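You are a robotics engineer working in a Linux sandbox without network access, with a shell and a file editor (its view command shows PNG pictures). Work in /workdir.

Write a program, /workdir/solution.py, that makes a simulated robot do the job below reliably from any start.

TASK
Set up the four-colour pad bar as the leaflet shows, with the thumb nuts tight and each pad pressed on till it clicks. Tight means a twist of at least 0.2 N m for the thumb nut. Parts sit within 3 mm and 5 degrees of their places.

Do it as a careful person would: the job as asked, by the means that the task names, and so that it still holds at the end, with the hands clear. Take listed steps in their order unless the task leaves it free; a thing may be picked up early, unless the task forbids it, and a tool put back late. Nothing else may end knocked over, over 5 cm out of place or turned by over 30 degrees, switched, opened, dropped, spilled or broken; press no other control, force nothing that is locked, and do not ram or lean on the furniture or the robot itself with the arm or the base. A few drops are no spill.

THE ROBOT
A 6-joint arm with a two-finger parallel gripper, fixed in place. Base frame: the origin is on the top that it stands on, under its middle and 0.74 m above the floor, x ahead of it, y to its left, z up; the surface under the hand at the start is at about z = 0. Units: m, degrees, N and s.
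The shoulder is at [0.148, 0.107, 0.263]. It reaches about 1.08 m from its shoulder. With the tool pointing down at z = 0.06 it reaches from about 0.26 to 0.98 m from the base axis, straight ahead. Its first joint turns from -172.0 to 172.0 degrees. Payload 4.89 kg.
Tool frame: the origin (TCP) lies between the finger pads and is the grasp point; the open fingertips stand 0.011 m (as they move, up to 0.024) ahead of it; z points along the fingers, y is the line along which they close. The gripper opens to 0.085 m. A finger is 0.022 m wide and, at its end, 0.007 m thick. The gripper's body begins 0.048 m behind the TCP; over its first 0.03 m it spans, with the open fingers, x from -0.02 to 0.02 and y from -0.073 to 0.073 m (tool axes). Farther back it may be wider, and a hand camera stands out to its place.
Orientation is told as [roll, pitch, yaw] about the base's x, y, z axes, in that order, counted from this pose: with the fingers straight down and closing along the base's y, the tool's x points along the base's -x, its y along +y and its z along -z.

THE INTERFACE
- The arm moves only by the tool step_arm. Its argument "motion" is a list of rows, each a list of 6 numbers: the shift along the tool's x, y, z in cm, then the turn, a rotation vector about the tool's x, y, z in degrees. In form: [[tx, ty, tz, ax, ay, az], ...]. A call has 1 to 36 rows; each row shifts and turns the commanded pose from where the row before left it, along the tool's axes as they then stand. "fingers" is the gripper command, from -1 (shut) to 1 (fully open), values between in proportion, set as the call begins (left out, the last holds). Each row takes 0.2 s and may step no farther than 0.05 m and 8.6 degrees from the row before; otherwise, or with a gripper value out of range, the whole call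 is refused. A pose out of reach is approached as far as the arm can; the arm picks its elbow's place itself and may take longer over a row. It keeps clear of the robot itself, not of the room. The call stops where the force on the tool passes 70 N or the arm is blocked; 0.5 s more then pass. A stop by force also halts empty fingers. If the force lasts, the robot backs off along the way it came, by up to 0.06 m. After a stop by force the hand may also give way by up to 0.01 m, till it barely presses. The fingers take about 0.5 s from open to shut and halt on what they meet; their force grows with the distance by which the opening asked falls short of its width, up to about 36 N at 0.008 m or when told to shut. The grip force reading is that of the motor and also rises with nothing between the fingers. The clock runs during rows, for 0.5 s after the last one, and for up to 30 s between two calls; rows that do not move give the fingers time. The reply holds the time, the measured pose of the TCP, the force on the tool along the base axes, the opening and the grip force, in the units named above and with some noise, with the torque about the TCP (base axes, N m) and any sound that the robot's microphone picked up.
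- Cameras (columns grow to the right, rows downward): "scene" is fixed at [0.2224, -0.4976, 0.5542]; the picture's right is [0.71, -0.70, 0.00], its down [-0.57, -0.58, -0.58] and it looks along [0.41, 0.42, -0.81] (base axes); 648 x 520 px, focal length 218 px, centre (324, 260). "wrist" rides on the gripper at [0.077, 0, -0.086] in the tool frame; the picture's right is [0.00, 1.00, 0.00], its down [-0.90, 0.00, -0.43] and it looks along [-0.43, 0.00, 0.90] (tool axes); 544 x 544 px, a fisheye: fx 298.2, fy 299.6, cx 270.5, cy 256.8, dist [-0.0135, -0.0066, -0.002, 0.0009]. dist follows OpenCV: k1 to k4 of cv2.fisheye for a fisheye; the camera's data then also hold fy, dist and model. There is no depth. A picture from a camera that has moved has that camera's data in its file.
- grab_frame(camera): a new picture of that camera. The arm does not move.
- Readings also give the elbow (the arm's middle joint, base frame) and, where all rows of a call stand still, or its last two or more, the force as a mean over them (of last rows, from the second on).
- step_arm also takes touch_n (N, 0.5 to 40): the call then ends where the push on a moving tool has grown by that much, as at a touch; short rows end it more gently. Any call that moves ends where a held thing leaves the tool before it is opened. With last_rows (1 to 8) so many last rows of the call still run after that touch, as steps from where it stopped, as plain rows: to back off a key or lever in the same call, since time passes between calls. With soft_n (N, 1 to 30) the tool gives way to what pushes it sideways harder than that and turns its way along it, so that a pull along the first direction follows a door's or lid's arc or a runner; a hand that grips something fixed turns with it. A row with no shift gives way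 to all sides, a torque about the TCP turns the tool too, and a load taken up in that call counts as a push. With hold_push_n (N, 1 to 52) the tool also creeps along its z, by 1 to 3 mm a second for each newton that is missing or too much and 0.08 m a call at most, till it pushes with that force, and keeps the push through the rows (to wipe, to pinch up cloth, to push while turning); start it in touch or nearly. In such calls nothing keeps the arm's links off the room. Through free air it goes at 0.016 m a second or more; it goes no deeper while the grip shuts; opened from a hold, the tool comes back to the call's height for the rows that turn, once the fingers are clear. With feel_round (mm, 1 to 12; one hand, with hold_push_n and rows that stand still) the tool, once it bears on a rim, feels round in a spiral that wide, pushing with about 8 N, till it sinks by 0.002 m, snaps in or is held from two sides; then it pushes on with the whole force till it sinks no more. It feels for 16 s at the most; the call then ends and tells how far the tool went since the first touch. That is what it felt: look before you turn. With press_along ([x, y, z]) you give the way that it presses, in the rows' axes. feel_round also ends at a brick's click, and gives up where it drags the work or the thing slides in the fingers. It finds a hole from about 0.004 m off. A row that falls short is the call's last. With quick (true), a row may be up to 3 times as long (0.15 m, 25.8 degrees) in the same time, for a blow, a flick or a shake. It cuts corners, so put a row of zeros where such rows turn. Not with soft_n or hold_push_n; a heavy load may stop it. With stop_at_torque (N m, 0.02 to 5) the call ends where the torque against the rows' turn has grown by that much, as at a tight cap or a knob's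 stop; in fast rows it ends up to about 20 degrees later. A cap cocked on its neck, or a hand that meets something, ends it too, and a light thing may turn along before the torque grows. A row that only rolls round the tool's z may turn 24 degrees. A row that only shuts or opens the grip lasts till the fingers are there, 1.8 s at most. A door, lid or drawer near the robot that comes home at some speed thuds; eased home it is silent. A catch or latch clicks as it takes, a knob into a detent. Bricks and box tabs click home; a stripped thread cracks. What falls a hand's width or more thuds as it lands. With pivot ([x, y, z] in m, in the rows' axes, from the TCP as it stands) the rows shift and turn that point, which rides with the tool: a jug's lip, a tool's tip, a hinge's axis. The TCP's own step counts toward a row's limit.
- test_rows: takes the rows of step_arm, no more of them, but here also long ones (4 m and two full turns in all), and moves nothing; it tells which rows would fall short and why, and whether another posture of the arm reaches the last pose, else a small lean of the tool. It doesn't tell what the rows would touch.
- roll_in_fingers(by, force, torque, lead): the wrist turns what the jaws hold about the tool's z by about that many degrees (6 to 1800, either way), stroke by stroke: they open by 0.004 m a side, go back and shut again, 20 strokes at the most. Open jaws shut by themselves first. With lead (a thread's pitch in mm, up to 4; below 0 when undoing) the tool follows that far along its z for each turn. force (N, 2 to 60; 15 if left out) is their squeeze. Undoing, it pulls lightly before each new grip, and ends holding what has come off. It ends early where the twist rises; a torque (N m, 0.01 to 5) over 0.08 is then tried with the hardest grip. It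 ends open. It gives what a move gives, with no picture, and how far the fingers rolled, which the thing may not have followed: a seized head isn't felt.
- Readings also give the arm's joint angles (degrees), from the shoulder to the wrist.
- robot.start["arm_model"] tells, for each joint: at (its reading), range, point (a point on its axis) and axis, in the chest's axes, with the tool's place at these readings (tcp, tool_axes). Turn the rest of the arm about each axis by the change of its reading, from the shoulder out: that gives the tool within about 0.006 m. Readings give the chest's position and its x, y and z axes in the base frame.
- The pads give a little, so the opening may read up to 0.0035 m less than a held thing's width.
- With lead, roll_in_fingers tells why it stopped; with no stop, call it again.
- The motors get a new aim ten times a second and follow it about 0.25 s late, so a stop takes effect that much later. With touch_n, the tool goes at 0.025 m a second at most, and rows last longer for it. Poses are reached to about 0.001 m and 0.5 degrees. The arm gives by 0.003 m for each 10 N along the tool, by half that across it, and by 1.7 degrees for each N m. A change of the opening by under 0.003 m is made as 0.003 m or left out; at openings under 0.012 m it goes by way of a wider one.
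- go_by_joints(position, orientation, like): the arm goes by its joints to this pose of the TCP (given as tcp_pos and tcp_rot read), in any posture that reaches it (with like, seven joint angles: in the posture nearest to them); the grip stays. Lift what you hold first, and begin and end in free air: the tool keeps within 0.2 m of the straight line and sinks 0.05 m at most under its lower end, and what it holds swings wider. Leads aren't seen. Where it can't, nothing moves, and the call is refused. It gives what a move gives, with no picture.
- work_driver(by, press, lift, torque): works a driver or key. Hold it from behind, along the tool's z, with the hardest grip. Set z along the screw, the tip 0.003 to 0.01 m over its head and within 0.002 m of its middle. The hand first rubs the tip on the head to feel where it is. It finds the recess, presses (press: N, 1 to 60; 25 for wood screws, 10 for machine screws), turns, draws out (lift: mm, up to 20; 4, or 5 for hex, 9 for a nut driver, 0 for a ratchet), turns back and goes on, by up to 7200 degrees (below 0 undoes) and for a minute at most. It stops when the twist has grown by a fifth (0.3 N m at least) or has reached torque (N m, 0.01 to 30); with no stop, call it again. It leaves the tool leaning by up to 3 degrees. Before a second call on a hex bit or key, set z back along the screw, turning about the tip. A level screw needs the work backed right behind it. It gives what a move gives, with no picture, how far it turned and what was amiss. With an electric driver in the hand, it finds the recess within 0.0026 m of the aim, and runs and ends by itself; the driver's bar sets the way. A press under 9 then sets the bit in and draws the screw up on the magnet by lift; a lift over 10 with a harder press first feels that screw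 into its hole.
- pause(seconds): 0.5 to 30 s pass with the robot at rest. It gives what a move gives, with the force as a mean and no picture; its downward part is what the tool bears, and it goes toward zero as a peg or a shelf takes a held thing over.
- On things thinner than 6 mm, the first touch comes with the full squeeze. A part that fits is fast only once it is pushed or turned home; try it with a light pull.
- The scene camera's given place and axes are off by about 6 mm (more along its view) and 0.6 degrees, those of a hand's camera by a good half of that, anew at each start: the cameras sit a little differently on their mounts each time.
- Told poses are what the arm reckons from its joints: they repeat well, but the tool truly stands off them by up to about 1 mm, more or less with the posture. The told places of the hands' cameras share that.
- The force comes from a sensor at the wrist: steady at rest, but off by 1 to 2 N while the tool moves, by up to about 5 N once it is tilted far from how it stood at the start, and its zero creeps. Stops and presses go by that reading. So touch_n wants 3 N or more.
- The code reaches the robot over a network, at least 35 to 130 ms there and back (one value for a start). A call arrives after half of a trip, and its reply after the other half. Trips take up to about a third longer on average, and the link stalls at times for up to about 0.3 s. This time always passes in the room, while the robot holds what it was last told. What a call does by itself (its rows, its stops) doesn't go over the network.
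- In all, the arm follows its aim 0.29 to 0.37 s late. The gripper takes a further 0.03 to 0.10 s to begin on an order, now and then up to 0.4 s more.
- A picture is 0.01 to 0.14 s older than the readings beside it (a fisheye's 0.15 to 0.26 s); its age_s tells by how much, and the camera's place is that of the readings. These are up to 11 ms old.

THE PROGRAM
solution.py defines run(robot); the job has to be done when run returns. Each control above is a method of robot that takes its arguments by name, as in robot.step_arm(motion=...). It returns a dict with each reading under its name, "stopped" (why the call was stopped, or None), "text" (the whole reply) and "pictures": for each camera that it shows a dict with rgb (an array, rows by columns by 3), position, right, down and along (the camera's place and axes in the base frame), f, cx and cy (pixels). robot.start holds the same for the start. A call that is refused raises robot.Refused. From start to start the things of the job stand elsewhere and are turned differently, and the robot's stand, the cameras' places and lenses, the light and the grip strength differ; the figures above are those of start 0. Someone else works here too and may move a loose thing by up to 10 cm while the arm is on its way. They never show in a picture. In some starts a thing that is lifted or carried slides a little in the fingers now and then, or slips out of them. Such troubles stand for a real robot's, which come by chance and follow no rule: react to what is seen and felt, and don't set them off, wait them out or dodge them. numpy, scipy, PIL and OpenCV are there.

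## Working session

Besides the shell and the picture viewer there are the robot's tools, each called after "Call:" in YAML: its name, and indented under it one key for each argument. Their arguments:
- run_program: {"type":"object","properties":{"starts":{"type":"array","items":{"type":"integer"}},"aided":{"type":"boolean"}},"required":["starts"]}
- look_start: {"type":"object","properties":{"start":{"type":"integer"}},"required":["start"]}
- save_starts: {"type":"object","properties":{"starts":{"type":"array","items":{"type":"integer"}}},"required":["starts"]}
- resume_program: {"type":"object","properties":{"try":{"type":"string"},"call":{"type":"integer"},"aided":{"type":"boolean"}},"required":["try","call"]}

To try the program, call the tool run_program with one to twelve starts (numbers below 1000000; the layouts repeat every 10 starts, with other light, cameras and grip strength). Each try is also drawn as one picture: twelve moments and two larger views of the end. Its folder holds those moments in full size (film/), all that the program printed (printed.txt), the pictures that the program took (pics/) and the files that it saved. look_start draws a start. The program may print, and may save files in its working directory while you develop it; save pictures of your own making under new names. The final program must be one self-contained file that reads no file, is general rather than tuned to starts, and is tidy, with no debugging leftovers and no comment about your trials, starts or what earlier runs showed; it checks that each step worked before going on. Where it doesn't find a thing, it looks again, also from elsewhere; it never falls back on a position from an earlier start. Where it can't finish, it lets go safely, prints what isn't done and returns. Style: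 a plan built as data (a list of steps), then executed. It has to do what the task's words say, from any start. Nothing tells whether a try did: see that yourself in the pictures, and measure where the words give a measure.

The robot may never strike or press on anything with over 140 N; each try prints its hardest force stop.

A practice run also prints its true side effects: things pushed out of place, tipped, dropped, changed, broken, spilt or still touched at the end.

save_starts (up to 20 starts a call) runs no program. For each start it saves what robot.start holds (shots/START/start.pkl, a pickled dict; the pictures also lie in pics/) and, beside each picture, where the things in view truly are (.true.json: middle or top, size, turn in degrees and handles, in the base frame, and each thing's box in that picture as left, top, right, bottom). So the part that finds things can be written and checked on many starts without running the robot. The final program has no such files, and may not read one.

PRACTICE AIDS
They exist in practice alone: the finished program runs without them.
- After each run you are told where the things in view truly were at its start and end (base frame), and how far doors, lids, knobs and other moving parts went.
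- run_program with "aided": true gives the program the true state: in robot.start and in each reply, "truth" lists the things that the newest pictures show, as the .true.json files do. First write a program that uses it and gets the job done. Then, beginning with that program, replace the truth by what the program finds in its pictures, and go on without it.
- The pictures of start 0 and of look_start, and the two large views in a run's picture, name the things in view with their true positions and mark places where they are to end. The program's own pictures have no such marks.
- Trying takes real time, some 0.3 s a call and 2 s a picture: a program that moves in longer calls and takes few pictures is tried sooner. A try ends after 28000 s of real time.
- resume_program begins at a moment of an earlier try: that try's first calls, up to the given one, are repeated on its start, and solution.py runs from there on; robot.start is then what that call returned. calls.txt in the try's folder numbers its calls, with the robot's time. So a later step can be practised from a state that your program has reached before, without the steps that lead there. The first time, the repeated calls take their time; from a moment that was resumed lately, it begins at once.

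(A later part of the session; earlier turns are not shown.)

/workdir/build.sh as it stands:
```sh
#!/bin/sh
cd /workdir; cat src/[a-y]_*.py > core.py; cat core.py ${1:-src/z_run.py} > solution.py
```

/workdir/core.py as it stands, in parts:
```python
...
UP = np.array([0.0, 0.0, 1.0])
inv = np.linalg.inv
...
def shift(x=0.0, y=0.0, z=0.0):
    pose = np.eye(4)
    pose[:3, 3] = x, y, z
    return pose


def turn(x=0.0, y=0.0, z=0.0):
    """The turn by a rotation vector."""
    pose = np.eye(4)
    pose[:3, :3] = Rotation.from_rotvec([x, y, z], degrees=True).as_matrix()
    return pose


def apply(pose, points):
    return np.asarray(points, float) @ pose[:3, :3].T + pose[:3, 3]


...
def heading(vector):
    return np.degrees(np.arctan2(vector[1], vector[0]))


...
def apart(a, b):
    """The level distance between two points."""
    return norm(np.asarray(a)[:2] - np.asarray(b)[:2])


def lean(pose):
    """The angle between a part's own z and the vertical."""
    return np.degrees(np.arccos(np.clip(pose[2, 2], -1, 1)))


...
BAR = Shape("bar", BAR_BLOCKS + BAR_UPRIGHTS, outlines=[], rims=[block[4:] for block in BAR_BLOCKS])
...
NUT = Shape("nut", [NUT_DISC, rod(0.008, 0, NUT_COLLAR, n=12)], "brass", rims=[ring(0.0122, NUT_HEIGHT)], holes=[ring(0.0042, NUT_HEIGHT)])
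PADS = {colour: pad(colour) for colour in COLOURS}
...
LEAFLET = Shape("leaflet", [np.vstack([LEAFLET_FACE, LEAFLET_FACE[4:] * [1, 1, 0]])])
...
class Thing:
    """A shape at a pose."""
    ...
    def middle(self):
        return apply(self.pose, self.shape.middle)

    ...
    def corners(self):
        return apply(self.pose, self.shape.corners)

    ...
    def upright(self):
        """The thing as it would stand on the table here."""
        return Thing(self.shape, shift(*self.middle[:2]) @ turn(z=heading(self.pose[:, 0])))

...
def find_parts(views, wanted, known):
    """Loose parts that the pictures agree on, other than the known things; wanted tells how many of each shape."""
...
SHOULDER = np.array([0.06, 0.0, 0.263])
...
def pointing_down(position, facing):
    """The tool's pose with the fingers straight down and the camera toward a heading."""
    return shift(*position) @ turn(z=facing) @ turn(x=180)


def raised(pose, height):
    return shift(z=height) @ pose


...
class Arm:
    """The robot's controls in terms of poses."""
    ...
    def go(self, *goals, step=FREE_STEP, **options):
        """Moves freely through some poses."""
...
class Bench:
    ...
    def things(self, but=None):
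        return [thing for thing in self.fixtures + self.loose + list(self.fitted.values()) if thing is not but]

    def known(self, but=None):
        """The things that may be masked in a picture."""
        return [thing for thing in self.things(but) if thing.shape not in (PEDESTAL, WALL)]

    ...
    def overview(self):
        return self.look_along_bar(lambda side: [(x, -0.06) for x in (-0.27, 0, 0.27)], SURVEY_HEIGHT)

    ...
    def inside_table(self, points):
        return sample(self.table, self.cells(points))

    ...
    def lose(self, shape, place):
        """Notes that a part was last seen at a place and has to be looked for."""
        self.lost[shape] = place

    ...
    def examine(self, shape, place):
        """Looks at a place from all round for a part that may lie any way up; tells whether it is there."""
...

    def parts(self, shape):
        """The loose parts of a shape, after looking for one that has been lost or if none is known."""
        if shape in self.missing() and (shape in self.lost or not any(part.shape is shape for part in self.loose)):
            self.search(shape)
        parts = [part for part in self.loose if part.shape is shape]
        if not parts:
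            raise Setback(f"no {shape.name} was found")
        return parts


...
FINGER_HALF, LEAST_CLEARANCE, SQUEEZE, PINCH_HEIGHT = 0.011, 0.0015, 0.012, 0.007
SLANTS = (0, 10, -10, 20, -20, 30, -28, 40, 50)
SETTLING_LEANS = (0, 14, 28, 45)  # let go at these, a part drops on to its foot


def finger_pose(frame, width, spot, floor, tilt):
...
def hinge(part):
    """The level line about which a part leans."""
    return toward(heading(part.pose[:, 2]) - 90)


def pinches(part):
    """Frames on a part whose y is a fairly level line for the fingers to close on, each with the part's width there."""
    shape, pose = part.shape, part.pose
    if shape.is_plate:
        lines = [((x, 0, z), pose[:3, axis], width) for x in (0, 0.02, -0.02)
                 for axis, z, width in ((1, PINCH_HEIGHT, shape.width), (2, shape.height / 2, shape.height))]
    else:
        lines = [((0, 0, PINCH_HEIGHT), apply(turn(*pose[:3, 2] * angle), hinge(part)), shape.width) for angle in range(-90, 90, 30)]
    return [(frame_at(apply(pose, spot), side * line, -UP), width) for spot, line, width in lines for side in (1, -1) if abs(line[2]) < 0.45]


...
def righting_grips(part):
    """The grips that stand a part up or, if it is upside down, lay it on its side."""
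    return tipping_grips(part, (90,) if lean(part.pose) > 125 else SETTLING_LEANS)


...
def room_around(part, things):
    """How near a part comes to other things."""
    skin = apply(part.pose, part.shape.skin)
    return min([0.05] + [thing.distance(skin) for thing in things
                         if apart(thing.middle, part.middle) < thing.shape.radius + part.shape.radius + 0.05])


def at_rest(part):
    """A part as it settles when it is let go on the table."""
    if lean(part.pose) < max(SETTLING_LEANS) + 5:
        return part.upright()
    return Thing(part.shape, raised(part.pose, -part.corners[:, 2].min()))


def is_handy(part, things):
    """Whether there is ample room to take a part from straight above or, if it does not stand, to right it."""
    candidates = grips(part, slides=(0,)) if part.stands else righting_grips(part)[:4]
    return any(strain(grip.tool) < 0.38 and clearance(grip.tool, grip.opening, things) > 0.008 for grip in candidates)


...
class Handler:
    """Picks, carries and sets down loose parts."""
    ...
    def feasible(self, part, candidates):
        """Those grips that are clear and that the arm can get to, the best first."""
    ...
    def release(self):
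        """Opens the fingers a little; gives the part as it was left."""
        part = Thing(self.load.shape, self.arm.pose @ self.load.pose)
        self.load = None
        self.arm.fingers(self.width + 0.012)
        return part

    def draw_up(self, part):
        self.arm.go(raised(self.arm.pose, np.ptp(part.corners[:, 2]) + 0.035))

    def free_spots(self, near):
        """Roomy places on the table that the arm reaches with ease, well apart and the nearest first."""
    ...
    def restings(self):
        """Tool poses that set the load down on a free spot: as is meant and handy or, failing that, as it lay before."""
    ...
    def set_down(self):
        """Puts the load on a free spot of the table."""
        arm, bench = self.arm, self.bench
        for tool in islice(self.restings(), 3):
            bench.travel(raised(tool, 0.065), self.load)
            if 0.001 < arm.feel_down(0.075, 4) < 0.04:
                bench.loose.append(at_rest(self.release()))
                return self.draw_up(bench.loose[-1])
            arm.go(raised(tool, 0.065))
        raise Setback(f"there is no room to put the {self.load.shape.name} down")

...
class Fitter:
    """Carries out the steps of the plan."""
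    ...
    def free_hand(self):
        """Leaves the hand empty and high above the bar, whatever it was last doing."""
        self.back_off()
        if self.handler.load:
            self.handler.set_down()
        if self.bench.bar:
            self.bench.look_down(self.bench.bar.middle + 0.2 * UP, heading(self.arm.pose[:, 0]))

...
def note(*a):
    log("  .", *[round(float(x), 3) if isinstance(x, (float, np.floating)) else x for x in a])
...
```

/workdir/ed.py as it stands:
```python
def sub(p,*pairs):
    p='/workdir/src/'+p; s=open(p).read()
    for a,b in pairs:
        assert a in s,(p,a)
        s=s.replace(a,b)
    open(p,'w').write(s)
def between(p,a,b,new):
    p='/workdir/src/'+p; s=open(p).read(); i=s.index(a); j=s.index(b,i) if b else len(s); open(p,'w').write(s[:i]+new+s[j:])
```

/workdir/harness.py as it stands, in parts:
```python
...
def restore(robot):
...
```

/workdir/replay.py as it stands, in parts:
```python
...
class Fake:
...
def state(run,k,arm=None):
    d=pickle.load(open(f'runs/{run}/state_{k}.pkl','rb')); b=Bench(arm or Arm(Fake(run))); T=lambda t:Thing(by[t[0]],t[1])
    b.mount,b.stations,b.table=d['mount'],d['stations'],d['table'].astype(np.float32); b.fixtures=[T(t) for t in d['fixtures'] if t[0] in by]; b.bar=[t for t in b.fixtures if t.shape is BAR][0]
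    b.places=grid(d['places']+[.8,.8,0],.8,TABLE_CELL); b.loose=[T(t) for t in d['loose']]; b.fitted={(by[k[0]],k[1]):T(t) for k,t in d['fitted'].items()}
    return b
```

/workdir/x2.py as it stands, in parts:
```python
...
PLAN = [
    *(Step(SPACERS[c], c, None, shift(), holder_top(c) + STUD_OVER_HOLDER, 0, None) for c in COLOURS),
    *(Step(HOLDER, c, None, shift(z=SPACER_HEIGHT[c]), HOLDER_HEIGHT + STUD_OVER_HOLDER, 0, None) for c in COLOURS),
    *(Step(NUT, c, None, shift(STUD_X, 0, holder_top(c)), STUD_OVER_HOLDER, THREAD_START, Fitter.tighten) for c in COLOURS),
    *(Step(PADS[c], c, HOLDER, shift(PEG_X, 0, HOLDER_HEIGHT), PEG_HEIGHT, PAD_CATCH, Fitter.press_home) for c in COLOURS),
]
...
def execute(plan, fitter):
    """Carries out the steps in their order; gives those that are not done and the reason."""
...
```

```bash
cd /workdir; for s in 22 25 26 27 31 34 39; do echo "#### $s"; grep -n "SETBACK\|RELOCATE\|DRAG\|any way up\|gone\|SLID\|==.*pad" runs/027_start$s/log.txt | grep -v "torque asked" | cut -c1-160; done
```

```text
#### 22
10:  . RELOCATE green spacer [ 0.28 -0.16  0.  ] lean 0.0 to 0.0 tilt 170.0 1.499
16:  . SETBACK stopped in row 5: the held thing left the tool; the commanded pose is now the measured one
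17:  . any way up green spacer [ 542.7  -163.5     3.95] 0.083 1.965
27:  . SLID
33:  . RELOCATE blue spacer [ 0.27 -0.03  0.01] lean 0.0 to 0.0 tilt 140.0 4.25
56:  . SETBACK stopped in row 16: the held thing left the tool; the commanded pose is now the measured one
57:  . any way up holder [ 678.63 -146.49   12.11] 14.907 1.594
71:  . DRAG holder [ 0.65 -0.17  0.  ] [-0.03 -0.03  0.  ] tilt 165.0
77:  . gone holder [ 0.68 -0.15  0.01]
80:  . SETBACK the fingers met something on the way to the holder
81:  . any way up holder [ 665.21 -163.69   11.27] 9.214 1.702
82:  . RELOCATE holder [ 0.67 -0.16  0.01] lean 9.214 to 0.0 tilt 171.506 0.221
99:  . RELOCATE holder [ 1.   -0.11  0.  ] lean 0.0 to 0.0 tilt 160.0 1.692
134:  . SETBACK stopped in row 14: the held thing left the tool; the commanded pose is now the measured one
135:  . any way up nut [629.48 122.95   6.26] 177.991 1.965
136:  . RELOCATE nut [0.63 0.12 0.01] lean 177.991 to 177.991 tilt 177.991 0.36
139:  . RELOCATE nut [ 0.62 -0.18  0.01] lean 178.067 to 178.067 tilt 178.067 -0.138
142:  . RELOCATE nut [ 0.62 -0.18  0.01] lean 178.045 to 178.045 tilt 178.045 -0.129
145:  . RELOCATE nut [ 0.62 -0.18  0.01] lean 178.031 to 178.031 tilt 178.031 -0.136
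148:  . RELOCATE nut [ 0.62 -0.18  0.01] lean 177.995 to 177.995 tilt 177.995 -0.127
151:  . RELOCATE nut [ 0.62 -0.18  0.01] lean 178.085 to 178.085 tilt 178.085 -0.12
154:  . SETBACK there is no way to grip the nut
155:  . RELOCATE nut [ 0.62 -0.18  0.01] lean 178.11 to 178.11 tilt 178.11 -0.122
158:  . RELOCATE nut [ 0.62 -0.18  0.01] lean 178.108 to 178.108 tilt 178.108 -0.126
161:  . RELOCATE nut [ 0.62 -0.18  0.01] lean 178.124 to 178.124 tilt 178.124 -0.124
164:  . RELOCATE nut [ 0.62 -0.18  0.01] lean 178.136 to 178.136 tilt 178.136 -0.126
167:  . RELOCATE nut [ 0.62 -0.18  0.01] lean 178.186 to 178.186 tilt 178.186 -0.127
170:  . RELOCATE nut [ 0.62 -0.18  0.01] lean 178.217 to 178.217 tilt 178.217 -0.133
173:  . SETBACK there is no way to grip the nut
174:  . RELOCATE nut [ 0.62 -0.18  0.01] lean 178.249 to 178.249 tilt 178.249 -0.138
177:  . RELOCATE nut [ 0.62 -0.18  0.01] lean 178.273 to 178.273 tilt 178.273 -0.139
180:  . RELOCATE nut [ 0.62 -0.18  0.01] lean 178.316 to 178.316 tilt 178.316 -0.149
183:  . RELOCATE nut [ 0.62 -0.18  0.01] lean 178.232 to 178.232 tilt 178.232 -0.131
186:  . RELOCATE nut [ 0.62 -0.18  0.01] lean 178.256 to 178.256 tilt 178.256 -0.139
189:  . SETBACK stopped in row 5: the held thing left the tool; the commanded pose is now the measured one
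190:  . any way up nut [ 603.29 -259.12   12.76] 91.436 1.621
191:  . RELOCATE nut [0.32 0.07 0.01] lean 0.0 to 0.0 tilt 170.0 1.659
211:  . RELOCATE nut [ 0.97 -0.28  0.01] lean 0.0 to 0.0 tilt 160.0 1.934
234:  . RELOCATE yellow pad [ 0.62 -0.29  0.02] lean 0.0 to 0.0 tilt 180.0 0.651
237:  . RELOCATE nut [ 0.6  -0.26  0.01] lean 91.436 to 14.0 tilt 159.0 1.806
270:  . == green pad green 2426.6
271:  . RELOCATE green pad [ 0.84 -0.13  0.02] lean 97.0 to 14.0 tilt 159.0 2.214
287:  . == red pad red 2492.4
300:  . == blue pad blue 2528.8
304:  . SETBACK stopped in row 8: the held thing left the tool; the commanded pose is now the measured one
305:  . any way up blue pad [354.88 -33.07  26.35] 0.119 1.937
311:  . SLID
319:  . == yellow pad yellow 2634.8
#### 25
20:  . SLID
27:  . SETBACK stopped in row 12: the held thing left the tool; the commanded pose is now the measured one
28:  . any way up red spacer [306.95 464.05  10.07] 0.075 1.992
45:  . RELOCATE blue spacer [0.07 0.25 0.01] lean 0.0 to 0.0 tilt 160.0 2.353
76:  . SLID
93:  . RELOCATE holder [0.16 0.95 0.  ] lean 0.0 to 0.0 tilt 160.0 2.133
170:  . == green pad green 1272.9
171:  . RELOCATE green pad [0.2  0.56 0.02] lean 97.0 to 14.0 tilt 159.0 2.443
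178:  . SLID
186:  . == red pad red 1341.9
199:  . == blue pad blue 1380.7
212:  . == yellow pad yellow 1421.2
#### 26
11:  . SETBACK the fingers did not shut on the green spacer as they should
12:  . any way up green spacer [ 228.32 -201.86    3.76] 0.029 1.994
13:  . RELOCATE green spacer [ 0.23 -0.2   0.  ] lean 0.0 to 0.0 tilt 170.0 1.686
40:  . RELOCATE yellow spacer [ 0.31 -0.14  0.01] lean 0.0 to 0.0 tilt 160.0 2.515
81:  . RELOCATE holder [ 0.99 -0.21  0.  ] lean 0.0 to 0.0 tilt 160.0 1.68
87:  . SLID
163:  . == green pad green 1286.0
164:  . RELOCATE green pad [ 0.56 -0.26  0.02] lean 97.0 to 14.0 tilt 159.0 2.463
170:  . SLID
178:  . == red pad red 1356.0
188:  . == blue pad blue 1393.6
198:  . == yellow pad yellow 1432.5
#### 27
27:  . RELOCATE blue spacer [ 0.27 -0.04  0.01] lean 0.0 to 0.0 tilt 140.0 3.652
64:  . SETBACK stopped in row 6: the held thing left the tool; the commanded pose is now the measured one
65:  . any way up holder [937.04 -36.82   4.42] 0.52 1.983
73:  . RELOCATE holder [ 1.   -0.27  0.  ] lean 0.0 to 0.0 tilt 152.0 3.842
78:  . SLID
139:  . RELOCATE nut [ 0.4  -0.07  0.01] lean 0.0 to 0.0 tilt 160.0 3.581
160:  . == green pad green 1294.9
161:  . RELOCATE green pad [0.57 0.   0.02] lean 97.0 to 14.0 tilt 138.0 4.318
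177:  . == red pad red 1367.1
180:  . SLID
195:  . == blue pad blue 1411.5
205:  . == yellow pad yellow 1448.0
#### 31
24:  . RELOCATE blue spacer [ 0.23 -0.02  0.01] lean 0.0 to 0.0 tilt 130.0 4.584
28:  . SETBACK stopped in row 14: the held thing left the tool; the commanded pose is now the measured one
29:  . any way up blue spacer [274.59 -65.31   5.48] 0.109 1.992
30:  . RELOCATE blue spacer [ 0.27 -0.07  0.01] lean 0.0 to 0.0 tilt 160.0 2.37
68:  . SLID
74:  . DRAG holder [ 1.03 -0.23  0.  ] [-0.14  0.04  0.  ] tilt 155.0
141:  . SETBACK stopped in row 6: the held thing left the tool; the commanded pose is now the measured one
142:  . any way up nut [637.84 -19.98   6.52] 1.076 1.938
146:  . SETBACK stopped in row 6: the held thing left the tool; the commanded pose is now the measured one
147:  . any way up nut [711.29  22.92  12.46] 89.529 1.887
148:  . RELOCATE nut [0.71 0.02 0.01] lean 89.529 to 28.0 tilt 159.0 3.055
167:  . == green pad green 1374.0
168:  . RELOCATE green pad [ 0.74 -0.3   0.02] lean 97.0 to 14.0 tilt 159.0 2.503
184:  . == red pad red 1449.4
200:  . == blue pad blue 1491.8
204:  . SETBACK stopped in row 5: the held thing left the tool; the commanded pose is now the measured one
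205:  . any way up blue pad [ 618.14 -269.91   26.37] 0.297 1.91
215:  . == yellow pad yellow 1592.9
219:  . SLID
223:  . SLID
224:  . SETBACK the yellow pad does not go on
#### 34
59:  . DRAG holder [ 1.06 -0.2   0.  ] [-0.16  0.04  0.  ] tilt 145.0
141:  . == green pad green 1164.6
142:  . RELOCATE green pad [ 0.83 -0.22  0.02] lean 97.0 to 14.0 tilt 159.0 2.278
149:  . SLID
157:  . == red pad red 1233.5
158:  . RELOCATE red pad [ 0.94 -0.29  0.02] lean 0.0 to 0.0 tilt 170.0 1.205
174:  . == blue pad blue 1298.0
175:  . RELOCATE blue pad [ 0.27 -0.13  0.03] lean 0.0 to 0.0 tilt 160.0 1.673
190:  . == yellow pad yellow 1360.8
#### 39
62:  . RELOCATE holder [ 0.8  -0.67  0.  ] lean 0.0 to 0.0 tilt 152.0 3.39
108:  . SETBACK stopped in row 7: the held thing left the tool; the commanded pose is now the measured one
109:  . any way up nut [1027.4  -472.82   11.48] 122.134 0.837
110:  . any way up nut [1030.63 -477.25   13.66] 118.887 0.763
111:  . any way up nut [ 483.48 -661.95    6.19] 170.66 1.823
128:  . RELOCATE nut [ 0.48 -0.66  0.01] lean 170.66 to 170.66 tilt 180.0 -0.056
132:  . RELOCATE nut [ 0.38 -0.55  0.01] lean 170.592 to 90.0 tilt 124.0 2.343
137:  . RELOCATE nut [ 0.36 -0.53  0.01] lean 90.093 to 14.0 tilt 131.0 2.026
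165:  . == green pad green 1349.8
166:  . RELOCATE green pad [ 0.55 -0.69  0.02] lean 97.0 to 45.0 tilt 166.0 5.437
170:  . SETBACK the green pad does not lie as it was thought to
171:  . any way up green pad [ 496.73 -636.04   27.42] 0.311 1.906
181:  . == red pad red 1469.8
191:  . == blue pad blue 1504.2
201:  . == yellow pad yellow 1540.5
```

```bash
cd /workdir && sed -n 215,240p runs/027_start31/log.txt | cut -c1-220; ls runs/027_start31 | grep jpg | tail -14; sed -n 56,100p runs/027_start22/log.txt | cut -c1-200
```

```text
  . == yellow pad yellow 1592.9
  . agree [ 0.16 -1.39  0.6 ] [ 0.1  -0.   -0.29]
  . gripped [ 0.54  0.2  -0.13] 0.825 0.947 0.044
  . in hand [ 0.   -0.23 11.75] [ -8.95 -15.91   0.01] 0.694 0.946 0.038
  . SLID
    t1618 [0.7242, -0.0823, 0.1064] F [-0.1  0.6 -0.2] T [-0.21, -0.05, 0.05] gap 0.0385 14.7 {'touch_n': 4} TOUCH
  . left 22.965 of 8.0 off [0.72 0.24] 0 [-0.1  0.6 -0.2]
  . in hand [ 0.    0.02 -1.2 ] [-1.55 -2.76  0.  ] 0.65 0.946 0.038
  . SLID
  . SETBACK the yellow pad does not go on
    t1627 [0.7309, -0.241, 0.0517] F [-0.1  0.4  0.4] T [-0.06, -0.05, 0.05] gap 0.0385 14.7 {'touch_n': 4} TOUCH
  . look yellow pad [-11.28   2.31  -0.  ] 0.856 1.0
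  . gripped [0.43 0.11 0.8 ] 0.793 0.995 0.044
  . in hand [-0.   -0.01 -0.  ] [-0.05 -0.09 -0.  ] 1.0 0.965 0.044
    t1657 [0.7236, -0.0716, 0.0762] F [0.7 0.4 1. ] T [-0.05, 0.02, 0.03] gap 0.0441 26.6 {'touch_n': 4} TOUCH
  . left 1.703 of 8.0 off [0.21 0.23] 0 [0.7 0.4 1. ]
  . in hand [-0.    0.01  0.11] [0.02 0.04 0.  ] 0.912 0.965 0.044
  . inspect [ 0.07 -0.06  1.87] 0.921 1.0
    t1668 [0.7242, -0.0717, 0.1227] F [-1.1  0.9  3.9] T [-0.07, 0.01, 0.0] gap 0.0 16.5 {'touch_n': 28} heard: snap TOUCH
  . pushed 28 0.5 heard: snap
  . inspect [ 0.02 -0.08  0.72] 0.893 1.0
k315_set.jpg
k320_set.jpg
k322_look.jpg
k325_grip.jpg
k327_hand.jpg
k329_hand.jpg
k336_look.jpg
k337_look.jpg
k340_grip.jpg
k342_hand.jpg
k344_hand.jpg
k346_set.jpg
k351_set.jpg
k352_end.jpg
  . SETBACK stopped in row 16: the held thing left the tool; the commanded pose is now the measured one
  . any way up holder [ 678.63 -146.49   12.11] 14.907 1.594
  . gripped [-0.21  0.13  0.43] 0.99 0.992 0.042
  . in hand [0.   0.02 0.29] [ 0.    0.12 -0.  ] 1.0 0.99 0.042
    t420 [0.4781, -0.0449, 0.0821] F [-1.  -0.1 -0.9] T [0.01, -0.15, 0.01] gap 0.0422 38.7 {'touch_n': 4} TOUCH
  . left 25.667 of 25.0 off [ 0.08 -0.64] 0 [-1.  -0.1 -0.9]
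  . in hand [-0.    0.02  0.25] [ 0.    0.15 -0.  ] 1.0 0.99 0.042
    t424 [0.4778, -0.0449, 0.0663] F [-1.4 -0.1 -1.5] T [0.01, -0.15, -0.01] gap 0.0422 38.7 {'touch_n': 4} TOUCH
  . left 9.867 of 25.0 off [-0.22 -0.64] 0 [-1.4 -0.1 -1.5]
  . in hand [0.   0.01 0.26] [ 0.    0.17 -0.  ] 0.939 0.99 0.042
    t427 [0.4776, -0.0445, 0.0565] F [-1.3  0.4  0.9] T [-0.01, -0.09, 0.0] gap 0.0422 39.0 {'touch_n': 8} TOUCH
  . left 0.067 of 25.0 off [-0.42 -0.24] 0 [-1.3  0.4  0.9]
  . in hand [-0.    0.01  0.24] [ 0.    0.16 -0.  ] 0.929 0.99 0.042
  . inspect [0.03 0.19 0.17] 0.985 0.986
  . == holder red 430.5
  . DRAG holder [ 0.65 -0.17  0.  ] [-0.03 -0.03  0.  ] tilt 165.0
    t442 [0.6519, -0.1716, 0.0342] F [-2.3 -0.2  2.1] T [0.04, -0.38, -0.05] gap 0.0 31.3 {'touch_n': 4} TOUCH
    t444 [0.6254, -0.1998, 0.0343] F [1.11 2.38 7.88] T [0.16, -0.24, -0.06] gap 0.0 31.3 {'hold_push_n': 8}
  . agree [-0.85 -1.51 -0.41] [ 0.16 -0.28  0.01]
  . agree [0.94 0.29 4.  ] [-0.1  0.  -0. ]
  . look holder [-2.22 -3.37  0.  ] 0.316 0.364
  . gone holder [ 0.68 -0.15  0.01]
  . look holder [ 4.02  4.68 -0.  ] 0.873 0.824
    t456 [0.6317, -0.1923, 0.0375] F [-0.9  0.7 -0.1] T [-0.07, -0.15, 0.02] gap 0.0585 0.0 {'touch_n': 5} TOUCH
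  . SETBACK the fingers met something on the way to the holder
  . any way up holder [ 665.21 -163.69   11.27] 9.214 1.702
  . RELOCATE holder [ 0.67 -0.16  0.01] lean 9.214 to 0.0 tilt 171.506 0.221
  . gripped [0.2  0.11 0.22] 0.944 0.543 0.042
    t539 [0.7615, -0.1819, 0.0259] F [-1.3 -0.4  0.9] T [0.06, -0.25, 0.03] gap 0.0422 38.6 {'touch_n': 4} TOUCH
  . gripped [0.35 0.09 0.29] 0.929 0.912 0.042
  . in hand [0.   0.07 0.08] [ 0.    0.06 -0.  ] 1.0 0.924 0.042
    t562 [0.559, -0.0439, 0.0684] F [-0.7  0.3  0.4] T [-0.04, -0.19, 0.01] gap 0.0422 38.4 {'touch_n': 4} TOUCH
  . left 0.111 of 25.0 off [-0.84 -0.27] 0 [-0.7  0.3  0.4]
  . in hand [0.   0.06 0.07] [ 0.    0.14 -0.  ] 0.949 0.924 0.042
  . inspect [-0.01 -0.09  0.24] 0.995 0.992
  . == holder blue 565.3
  . gripped [ 0.01  0.14 -0.64] 0.985 0.942 0.042
  . in hand [ 0.    0.04 -0.07] [-0.   -0.12  0.  ] 0.99 0.974 0.042
    t588 [0.6417, -0.0443, 0.0595] F [-1.1 -0.6  0.9] T [0.1, -0.12, 0.01] gap 0.0422 38.9 {'touch_n': 4} TOUCH
  . left 0.141 of 25.0 off [ 0.03 -0.2 ] 0 [-1.1 -0.6  0.9]
  . in hand [-0.    0.04 -0.1 ] [-0.   -0.15  0.  ] 0.944 0.974 0.042
  . inspect [0.05 0.26 0.03] 0.979 0.967
  . == holder yellow 591.4
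  . RELOCATE holder [ 1.   -0.11  0.  ] lean 0.0 to 0.0 tilt 160.0 1.692
  . gripped [ 0.43  0.17 -0.1 ] 0.995 0.97 0.042
```

```bash
cd /workdir && python - <<'EOF'
from ed import *
sub('h_handle.py',
('''        lines = [((0, 0, PINCH_HEIGHT), apply(turn(*pose[:3, 2] * angle), hinge(part)), shape.width) for angle in range(-90, 90, 30)]
''','''        spot = (0, 0, 0.005 if lean(pose) > UPSIDE_DOWN else PINCH_HEIGHT)
        lines = [(spot, apply(turn(*pose[:3, 2] * angle), hinge(part)), shape.width) for angle in range(-90, 90, 30)]
'''),
('(90,) if lean(part.pose) > 125 else','(90, 100) if lean(part.pose) > UPSIDE_DOWN else'),
('''SETTLING_LEANS = (0, 14, 28, 45)  # let go at these, a part drops on to its foot
''','''SETTLING_LEANS = (0, 14, 28, 45)  # let go at these, a part drops on to its foot
UPSIDE_DOWN = 125
'''),
('''                bench.loose.append(at_rest(self.release()))
                return self.draw_up(bench.loose[-1])
''','''                part = at_rest(self.release())
                arm.go(raised(arm.pose, np.ptp(part.corners[:, 2]) + 0.035))
                return bench.add(part)
'''),
('''    def draw_up(self, part):
        self.arm.go(raised(self.arm.pose, np.ptp(part.corners[:, 2]) + 0.035))

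''',''))
sub('g_bench.py',
('''    def parts(self, shape):
''','''    def add(self, part):
        """Notes a part that has been set down; one that does not stand may have rolled, so it is measured afresh."""
        if part.stands:
            self.loose.append(part)
        elif not self.examine(part.shape, part.middle):
            self.lose(part.shape, part.middle)

    def parts(self, shape):
'''))
sub('b_shapes.py',('shift(*self.middle[:2]) @ turn(z=heading(self.pose[:, 0])))','shift(*self.pose[:2, 3]) @ turn(z=heading(self.pose[:, 0])))'))
EOF
grep -n draw_up src/*.py; ./build.sh; cat > w7.py <<'EOF'
from replay import *
import core
core.log=lambda *a:None
b=state('027_start22',15,Arm(Fake('027_start22')))
b.loose=[]
b.arm.pose=pointing_down(b.bar.middle+0.15*UP,0); b.arm.gap=0.085; b.arm.can_go=lambda *g: True
for shape,ln in ((NUT,180),(NUT,178),(NUT,171),(NUT,90),(NUT,100),(PADS['red'],155),(PADS['red'],179),(PADS['yellow'],150),(PADS['blue'],97),(PADS['red'],93)):
  for az in (0,70,200):
    pose=shift(0.62,-0.22)@turn(z=az)@turn(y=ln); p=Thing(shape,pose); p=Thing(shape,raised(pose,-p.corners[:,2].min()))
    h=Handler(b.arm,b); t0=time.time(); gs=righting_grips(p)
    print(p.shape.name,ln,az,len(gs),end=' ')
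    for g in islice(h.feasible(p,gs),1):
        h.load=Thing(p.shape,inv(g.tool)@p.pose); h.width=g.width; h.footings=[inv(p.pose)@g.frame]
        t1=time.time(); r=next(h.restings(),None)
        f=inv(g.frame)@g.tool
        print('   to',round(lean(inv(g.frame)@p.pose)),'tilt',180-round(lean(g.tool)),'final',180-round(lean(f)),round(g.cost,2),r is not None,round(time.time()-t1,1),end='')
    print(' handy',is_handy(p,b.things()))
EOF
python w7.py
```

```text
nut 180 0 10    to 100 tilt 21 final 59 1.82 True 0.7 handy True
nut 180 70 10    to 100 tilt 49 final 31 2.57 True 0.8 handy True
nut 180 200 10    to 100 tilt 21 final 59 1.6 True 0.3 handy True
nut 178 0 10    to 100 tilt 21 final 57 1.8 True 0.3 handy True
nut 178 70 10    to 100 tilt 49 final 29 2.55 True 0.4 handy True
nut 178 200 10    to 100 tilt 21 final 57 1.57 True 0.4 handy True
nut 171 0 28    to 90 tilt 28 final 53 1.48 True 0.3 handy True
nut 171 70 28    to 100 tilt 14 final 57 1.39 True 0.4 handy True
nut 171 200 28    to 90 tilt 28 final 53 1.26 True 0.3 handy True
nut 90 0 104    to 14 tilt 14 final 62 1.97 True 0.3 handy True
nut 90 70 104    to 14 tilt 49 final 27 2.22 True 0.3 handy True
nut 90 200 104    to 14 tilt 14 final 62 1.75 True 0.3 handy True
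nut 100 0 82    to 14 tilt 28 final 58 2.39 True 0.3 handy True
nut 100 70 82    to 28 tilt 35 final 37 3.37 True 0.3 handy False
nut 100 200 82    to 14 tilt 28 final 58 2.16 True 0.3 handy True
red pad 155 0 302    to 90 tilt 7 final 58 0.75 True 0.4 handy True
red pad 155 70 308    to 90 tilt 7 final 58 0.58 True 0.8 handy True
red pad 155 200 308    to 90 tilt 7 final 58 0.52 True 0.3 handy True
red pad 179 0 138    to 90 tilt 28 final 61 1.3 True 0.4 handy True
red pad 179 70 146    to 100 tilt 21 final 58 1.35 True 0.5 handy True
red pad 179 200 146    to 90 tilt 28 final 61 1.07 True 0.4 handy True
yellow pad 150 0 334    to 90 tilt 0 final 60 0.61 True 0.3 handy True
yellow pad 150 70 334    to 90 tilt 0 final 60 0.43 True 0.3 handy True
yellow pad 150 200 334    to 90 tilt 0 final 60 0.38 True 0.3 handy True
blue pad 97 0 206    to 14 tilt 21 final 62 2.46 True 0.3 handy True
blue pad 97 70 206    to 14 tilt 49 final 34 2.84 True 0.3 handy False
blue pad 97 200 206    to 14 tilt 21 final 62 2.24 True 0.3 handy True
red pad 93 0 224    to 14 tilt 21 final 58 2.26 True 0.3 handy True
red pad 93 70 224    to 14 tilt 42 final 37 2.53 True 0.3 handy False
red pad 93 200 224    to 14 tilt 21 final 58 2.03 True 0.3 handy True
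```

```bash
cd /workdir && grep -n "==" runs/027_start22/log.txt | sed -n 9,13p; sed -n 128,143p runs/027_start22/log.txt | cut -c1-170; awk '$2>1195 && $2<1300' runs/027_start22/calls.txt | cut -c1-100 | tail -60 | awk '{printf "%s %s %s; ",$1,$2,$4}'
```

```text
108:  . == nut green 639.8
130:  . == nut red 835.8
210:  . == nut blue 1965.9
233:  . == nut yellow 2179.1
270:  . == green pad green 2426.6
  . inspect [ 0.01 -0.04 -0.41] 0.899 1.0
  . holder [0.03 0.3 ] [ 0.    0.   -0.04]
  . == nut red 835.8
  . gripped [ 0.88  0.12 -0.65] 0.938 0.993 0.024
    t850 [0.4985, -0.0043, 0.1199] F [-0.3 -0.6 -0.9] T [0.07, -0.05, -0.01] gap 0.0141 0.2 {} stopped in row 14: the held thing left the tool; the commanded pose is now 
  . agree [ 73.02 -60.96  -0.4 ] [  0.38   0.17 -29.63]
  . SETBACK stopped in row 14: the held thing left the tool; the commanded pose is now the measured one
  . any way up nut [629.48 122.95   6.26] 177.991 1.965
  . RELOCATE nut [0.63 0.12 0.01] lean 177.991 to 177.991 tilt 177.991 0.36
  . gripped [-0.51 -0.02  0.62] 1.0 0.969 0.024
    t943 [0.6158, -0.1806, 0.0261] F [-0.6 -0.4  1.7] T [0.04, -0.12, 0.02] gap 0.0243 36.3 {'touch_n': 4} TOUCH
  . RELOCATE nut [ 0.62 -0.18  0.01] lean 178.067 to 178.067 tilt 178.067 -0.138
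  . gripped [0.12 0.13 0.29] 1.0 0.884 0.024
    t992 [0.6222, -0.1824, 0.0268] F [0.1 0.1 1.3] T [-0.02, -0.02, 0.03] gap 0.0239 35.3 {'touch_n': 4} TOUCH
  . RELOCATE nut [ 0.62 -0.18  0.01] lean 178.045 to 178.045 tilt 178.045 -0.129
  . gripped [0.31 0.18 0.18] 1.0 0.852 0.024
563 1223.6 test_rows; 564 1223.7 test_rows; 565 1225.6 step_arm; 566 1230.0 step_arm; 567 1231.5 step_arm; 568 1233.2 step_arm; 569 1233.5 test_rows; 570 1233.6 test_rows; 571 1234.8 step_arm; 572 1234.9 grab_frame; 573 1236.3 step_arm; 574 1238.8 step_arm; 575 1240.2 step_arm; 576 1240.3 grab_frame; 577 1241.7 step_arm; 578 1271.7 test_rows; 579 1271.8 test_rows; 580 1273.5 step_arm; 581 1277.9 step_arm; 582 1279.4 step_arm; 583 1281.0 step_arm; 584 1281.3 test_rows; 585 1281.4 test_rows; 586 1282.7 step_arm; 587 1282.8 grab_frame; 588 1284.2 step_arm; 589 1286.7 step_arm; 590 1288.1 step_arm; 591 1288.2 grab_frame; 592 1289.6 step_arm; 
```

```bash
cd /workdir && awk '$2>935 && $2<956' runs/027_start22/calls.txt | awk '{printf "%s %s %s; ",$1,$2,$4}'; cat > b3.py <<'EOF'

def run(robot):
    arm, bench = restore(robot)
    fitter = Fitter(arm, bench)
    fitter.free_hand()
    nuts = find_parts(bench.overview(), {NUT: 4}, [t for t in bench.known() if t.shape is not NUT or t not in bench.loose])
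    bench.loose = [p for p in bench.loose if p.shape is not NUT or any(apart(p.middle, n.middle) < 0.01 for n in nuts)]
    bench.examine(NUT, np.array([0.616, -0.181, 0.007]))
    note([(p.shape.name, round(lean(p.pose))) for p in bench.loose])
    print(execute(PLAN[9:10], fitter))
EOF
python harness.py 027_start22 9 b3.py
```

```text
471 938.9 step_arm; 472 943.3 step_arm; 473 944.8 step_arm; 474 946.6 step_arm; 475 946.9 test_rows; 476 947.0 test_rows; 477 948.3 step_arm; 478 948.3 grab_frame; 479 949.7 step_arm; 480 952.2 step_arm; 481 953.6 step_arm; 482 953.7 grab_frame; 483 955.1 step_arm; t 835.8 call ['425', '835.8', 's', 'step_arm']
```

Call:
resume_program:
  try: "027_start22"
  call: 474

```text
start 22: the program ran to its end; ended at 1272 s after 105 calls; force stops 0; side effects: none; picture: runs/028_start22/film.png
truly, at the start (base frame, m): spacer block middle [0.284, -0.164, 0.004], turned -82.0 degrees; pad holder middle [0.76, -0.189, 0.009], turned 179.0 degrees; spacer block middle [0.462, -0.255, 0.01], turned -52.0 degrees; pad holder middle [0.861, -0.008, 0.009], turned -179.0 degrees; spacer block middle [0.272, -0.028, 0.006], turned 3.0 degrees; pad holder middle [0.654, -0.168, 0.009], turned 39.0 degrees; spacer block middle [0.331, -0.28, 0.008], turned 21.0 degrees; pad holder middle [0.996, -0.112, 0.009], turned -82.0 degrees; thumb nut middle [0.398, 0.112, 0.007], turned -20.0 degrees; silicone pad middle [0.841, -0.132, 0.02], turned 132.0 degrees; thumb nut middle [0.319, 0.069, 0.007], turned -91.0 degrees; silicone pad middle [0.459, -0.157, 0.022], turned 166.0 degrees; thumb nut middle [0.393, 0.031, 0.007], turned -155.0 degrees; silicone pad middle [0.354, -0.034, 0.026], turned 157.0 degrees; thumb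 nut middle [0.973, -0.28, 0.007], turned 105.0 degrees; silicone pad middle [0.619, -0.285, 0.024], turned 44.0 degrees
truly, at the end (base frame, m): spacer block middle [0.478, -0.044, 0.028], turned 0.0 degrees; pad holder middle [0.559, -0.044, 0.053], turned 0.0 degrees; spacer block middle [0.559, -0.044, 0.034], turned 0.0 degrees; pad holder middle [0.478, -0.044, 0.041], turned 0.0 degrees; spacer block middle [0.641, -0.044, 0.03], turned 0.0 degrees; pad holder middle [0.642, -0.044, 0.045], turned 0.0 degrees; spacer block middle [0.723, -0.045, 0.032], turned 0.0 degrees; pad holder middle [0.724, -0.044, 0.049], turned 0.0 degrees; thumb nut middle [0.559, -0.077, 0.06], turned 175.0 degrees; silicone pad middle [0.841, -0.132, 0.02], turned 132.0 degrees; thumb nut middle [0.319, 0.069, 0.007], turned -91.0 degrees; silicone pad middle [0.459, -0.157, 0.022], turned 166.0 degrees; thumb nut middle [0.477, -0.077, 0.048], turned 102.0 degrees; silicone pad middle [0.354, -0.034, 0.026], turned 157.0 degrees; thumb nut middle [0.973, -0.28, 0.007], turned 105.0 degrees; silicone pad middle [0.619, -0.285, 0.024], turned 44.0 degrees
([], None)
```

```bash
cd /workdir && cut -c1-190 runs/028_start22/log.txt; ./build.sh
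```

```text
  . any way up nut [ 622.04 -183.74    6.71] 174.804 1.972
  . [('green pad', 97), ('red pad', 0), ('blue pad', 0), ('yellow pad', 0), ('nut', 0), ('nut', 0), ('nut', 175)]
  . == nut red 998.0
  . RELOCATE nut [ 0.62 -0.18  0.01] lean 174.804 to 90.0 tilt 124.0 2.091
  . gripped [2.25 0.04 3.64] 0.844 0.999 0.024
    t1028 [0.6261, -0.178, 0.0315] F [ 1.9 -0.7  2.6] T [0.1, 0.32, 0.07] gap 0.0239 35.3 {'touch_n': 4} TOUCH
  . any way up nut [ 641.68 -183.25   12.32] 89.482 1.928
  . RELOCATE nut [ 0.64 -0.18  0.01] lean 89.482 to 14.0 tilt 131.0 2.026
  . gripped [0.87 0.05 0.71] 0.941 1.0 0.024
    t1082 [0.6537, -0.1799, 0.0278] F [ 1.3 -0.5  1.6] T [0.04, 0.15, 0.08] gap 0.0239 35.1 {'touch_n': 4} TOUCH
  . gripped [0.79 0.2  0.3 ] 0.9 0.961 0.024
  . in hand [-0.   -0.11 -0.11] [-0.05  0.09 -0.  ] 0.926 0.914 0.024
    t1103 [0.5592, -0.0777, 0.0887] F [-0.5 -0.6  0.9] T [0.09, -0.07, 0.02] gap 0.0239 35.0 {'touch_n': 4} TOUCH
  . left 7.396 of 15.0 off [-0.26 -0.48] 0 [-0.5 -0.6  0.9]
  . in hand [ 0.   -0.07 -0.08] [ 0.01 -0.02  0.  ] 0.85 0.914 0.024
  . inspect [-0.14 -0.04  7.83] 0.858 1.0
  . holder [-0.18 -0.2 ] [ 0.    0.   -0.01]
    t1168 [0.5594, -0.0766, 0.0814] F [-0.9  -0.69  0.41] T [0.09, -0.13, 0.01] gap 0.0361 0.1 {} fingers rolled: 900.0 strokes: 6
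  . sank 3.1 900.0 None
    t1232 [0.5595, -0.0769, 0.0808] F [ 0.54 -0.27 -0.49] T [0.04, 0.04, 0.02] gap 0.0361 0.0 {} fingers rolled: 900.0 strokes: 7
  . sank 3.7 900.0 None
    t1270 [0.5591, -0.0766, 0.0828] F [ 0.28 -0.76 -0.38] T [0.11, 0.02, 0.01] gap 0.0361 0.1 {} fingers rolled: 374.0 strokes: 4 stopped: the twist at the wrist rose to the torque asked for
  . sank 1.7 374.0 the twist at the wrist rose to the torque asked for
  . inspect [-0.1  -0.05 -0.1 ] 0.87 1.0
  . holder [-0.19 -0.25] [ 0.    0.   -0.03]
```

```bash
cd /workdir && cat > w8.py <<'EOF'
from replay import *
RUNS={0:'018_start0',1:'027_start31',2:'027_start22',3:'026_start13',4:'027_start34',5:'027_start25',6:'027_start26',7:'027_start27',8:'026_start8',9:'027_start39'}
if __name__=='__main__':
    im=np.full((700,1300,3),255,np.uint8); P=lambda p:(np.array(p)[...,:2]*[1000,-1000]+[650,250]).astype(np.int32)
    col={'spacer':(0,160,0),'holder':(90,90,90),'nut':(0,140,255),'pad':(200,0,200)}
    for k,r in RUNS.items():
        b=state(r,0); T=inv(b.bar.pose)
        print(k,'base in bar frame',apply(T,SHOULDER)[:2].round(3),'heading',round(heading(b.bar.pose[:,0])),'bar',b.bar.middle[:2].round(3),'leaflet',[(apply(T,t.pose[:3,3])[:2].round(2),round(heading((T@t.pose)[:,0]))) for t in b.fixtures if t.shape is LEAFLET],
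          'min room',round(min(room_around(p,[q for q in b.loose if q is not p]) for p in b.loose),3),'bar room',round(min(room_around(p,[b.bar]) for p in b.loose),3),'inside',round(float(min(b.inside_table(p.middle).item() for p in b.loose)),3))
        for p in b.loose: cv2.polylines(im,[cv2.convexHull(P(apply(T,p.corners)))],True,col[p.shape.kind],1)
        cv2.circle(im,tuple(P(apply(T,SHOULDER)).tolist()),6,(255,0,0),-1)
    cv2.polylines(im,[cv2.convexHull(P(BAR.corners))],True,(0,0,255),2)
    cv2.imwrite('v/a.png',im)
EOF
python w8.py
```

```text
0 base in bar frame [-0.56  0.04] heading -45 bar [ 0.43 -0.42] leaflet [(array([-0.12,  0.2 ]), -9)] min room 0.034 bar room 0.004 inside 0.077
1 base in bar frame [-0.54  0.1 ] heading 0 bar [ 0.6 -0.1] leaflet [(array([0.  , 0.17]), 0)] min room 0.036 bar room 0.0 inside 0.051
2 base in bar frame [-0.54  0.04] heading 0 bar [ 0.6  -0.04] leaflet [(array([0.05, 0.19]), -9)] min room 0.029 bar room 0.013 inside 0.063
3 base in bar frame [-0.51  0.09] heading -45 bar [ 0.36 -0.42] leaflet [(array([0.01, 0.17]), -3)] min room 0.028 bar room 0.002 inside 0.049
4 base in bar frame [-0.54  0.09] heading 0 bar [ 0.6 -0.1] leaflet [(array([-0. ,  0.2]), 0)] min room 0.03 bar room 0.004 inside 0.056
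5 base in bar frame [-0.6   0.04] heading 90 bar [0.1 0.6] leaflet [(array([-0.03,  0.17]), 9)] min room 0.016 bar room 0.011 inside 0.068
6 base in bar frame [-0.54  0.1 ] heading 0 bar [ 0.6  -0.09] leaflet [(array([0.09, 0.17]), -9)] min room 0.024 bar room 0.015 inside 0.036
7 base in bar frame [-0.54  0.1 ] heading 0 bar [ 0.6  -0.09] leaflet [(array([0.11, 0.16]), 0)] min room 0.026 bar room 0.002 inside 0.069
8 base in bar frame [ 0.56 -0.15] heading 135 bar [ 0.35 -0.5 ] leaflet [(array([0.06, 0.19]), -3)] min room 0.023 bar room 0.003 inside 0.048
9 base in bar frame [-0.56 -0.06] heading -45 bar [ 0.5  -0.35] leaflet [(array([0.03, 0.19]), -12)] min room 0.015 bar room 0.009 inside 0.041
```

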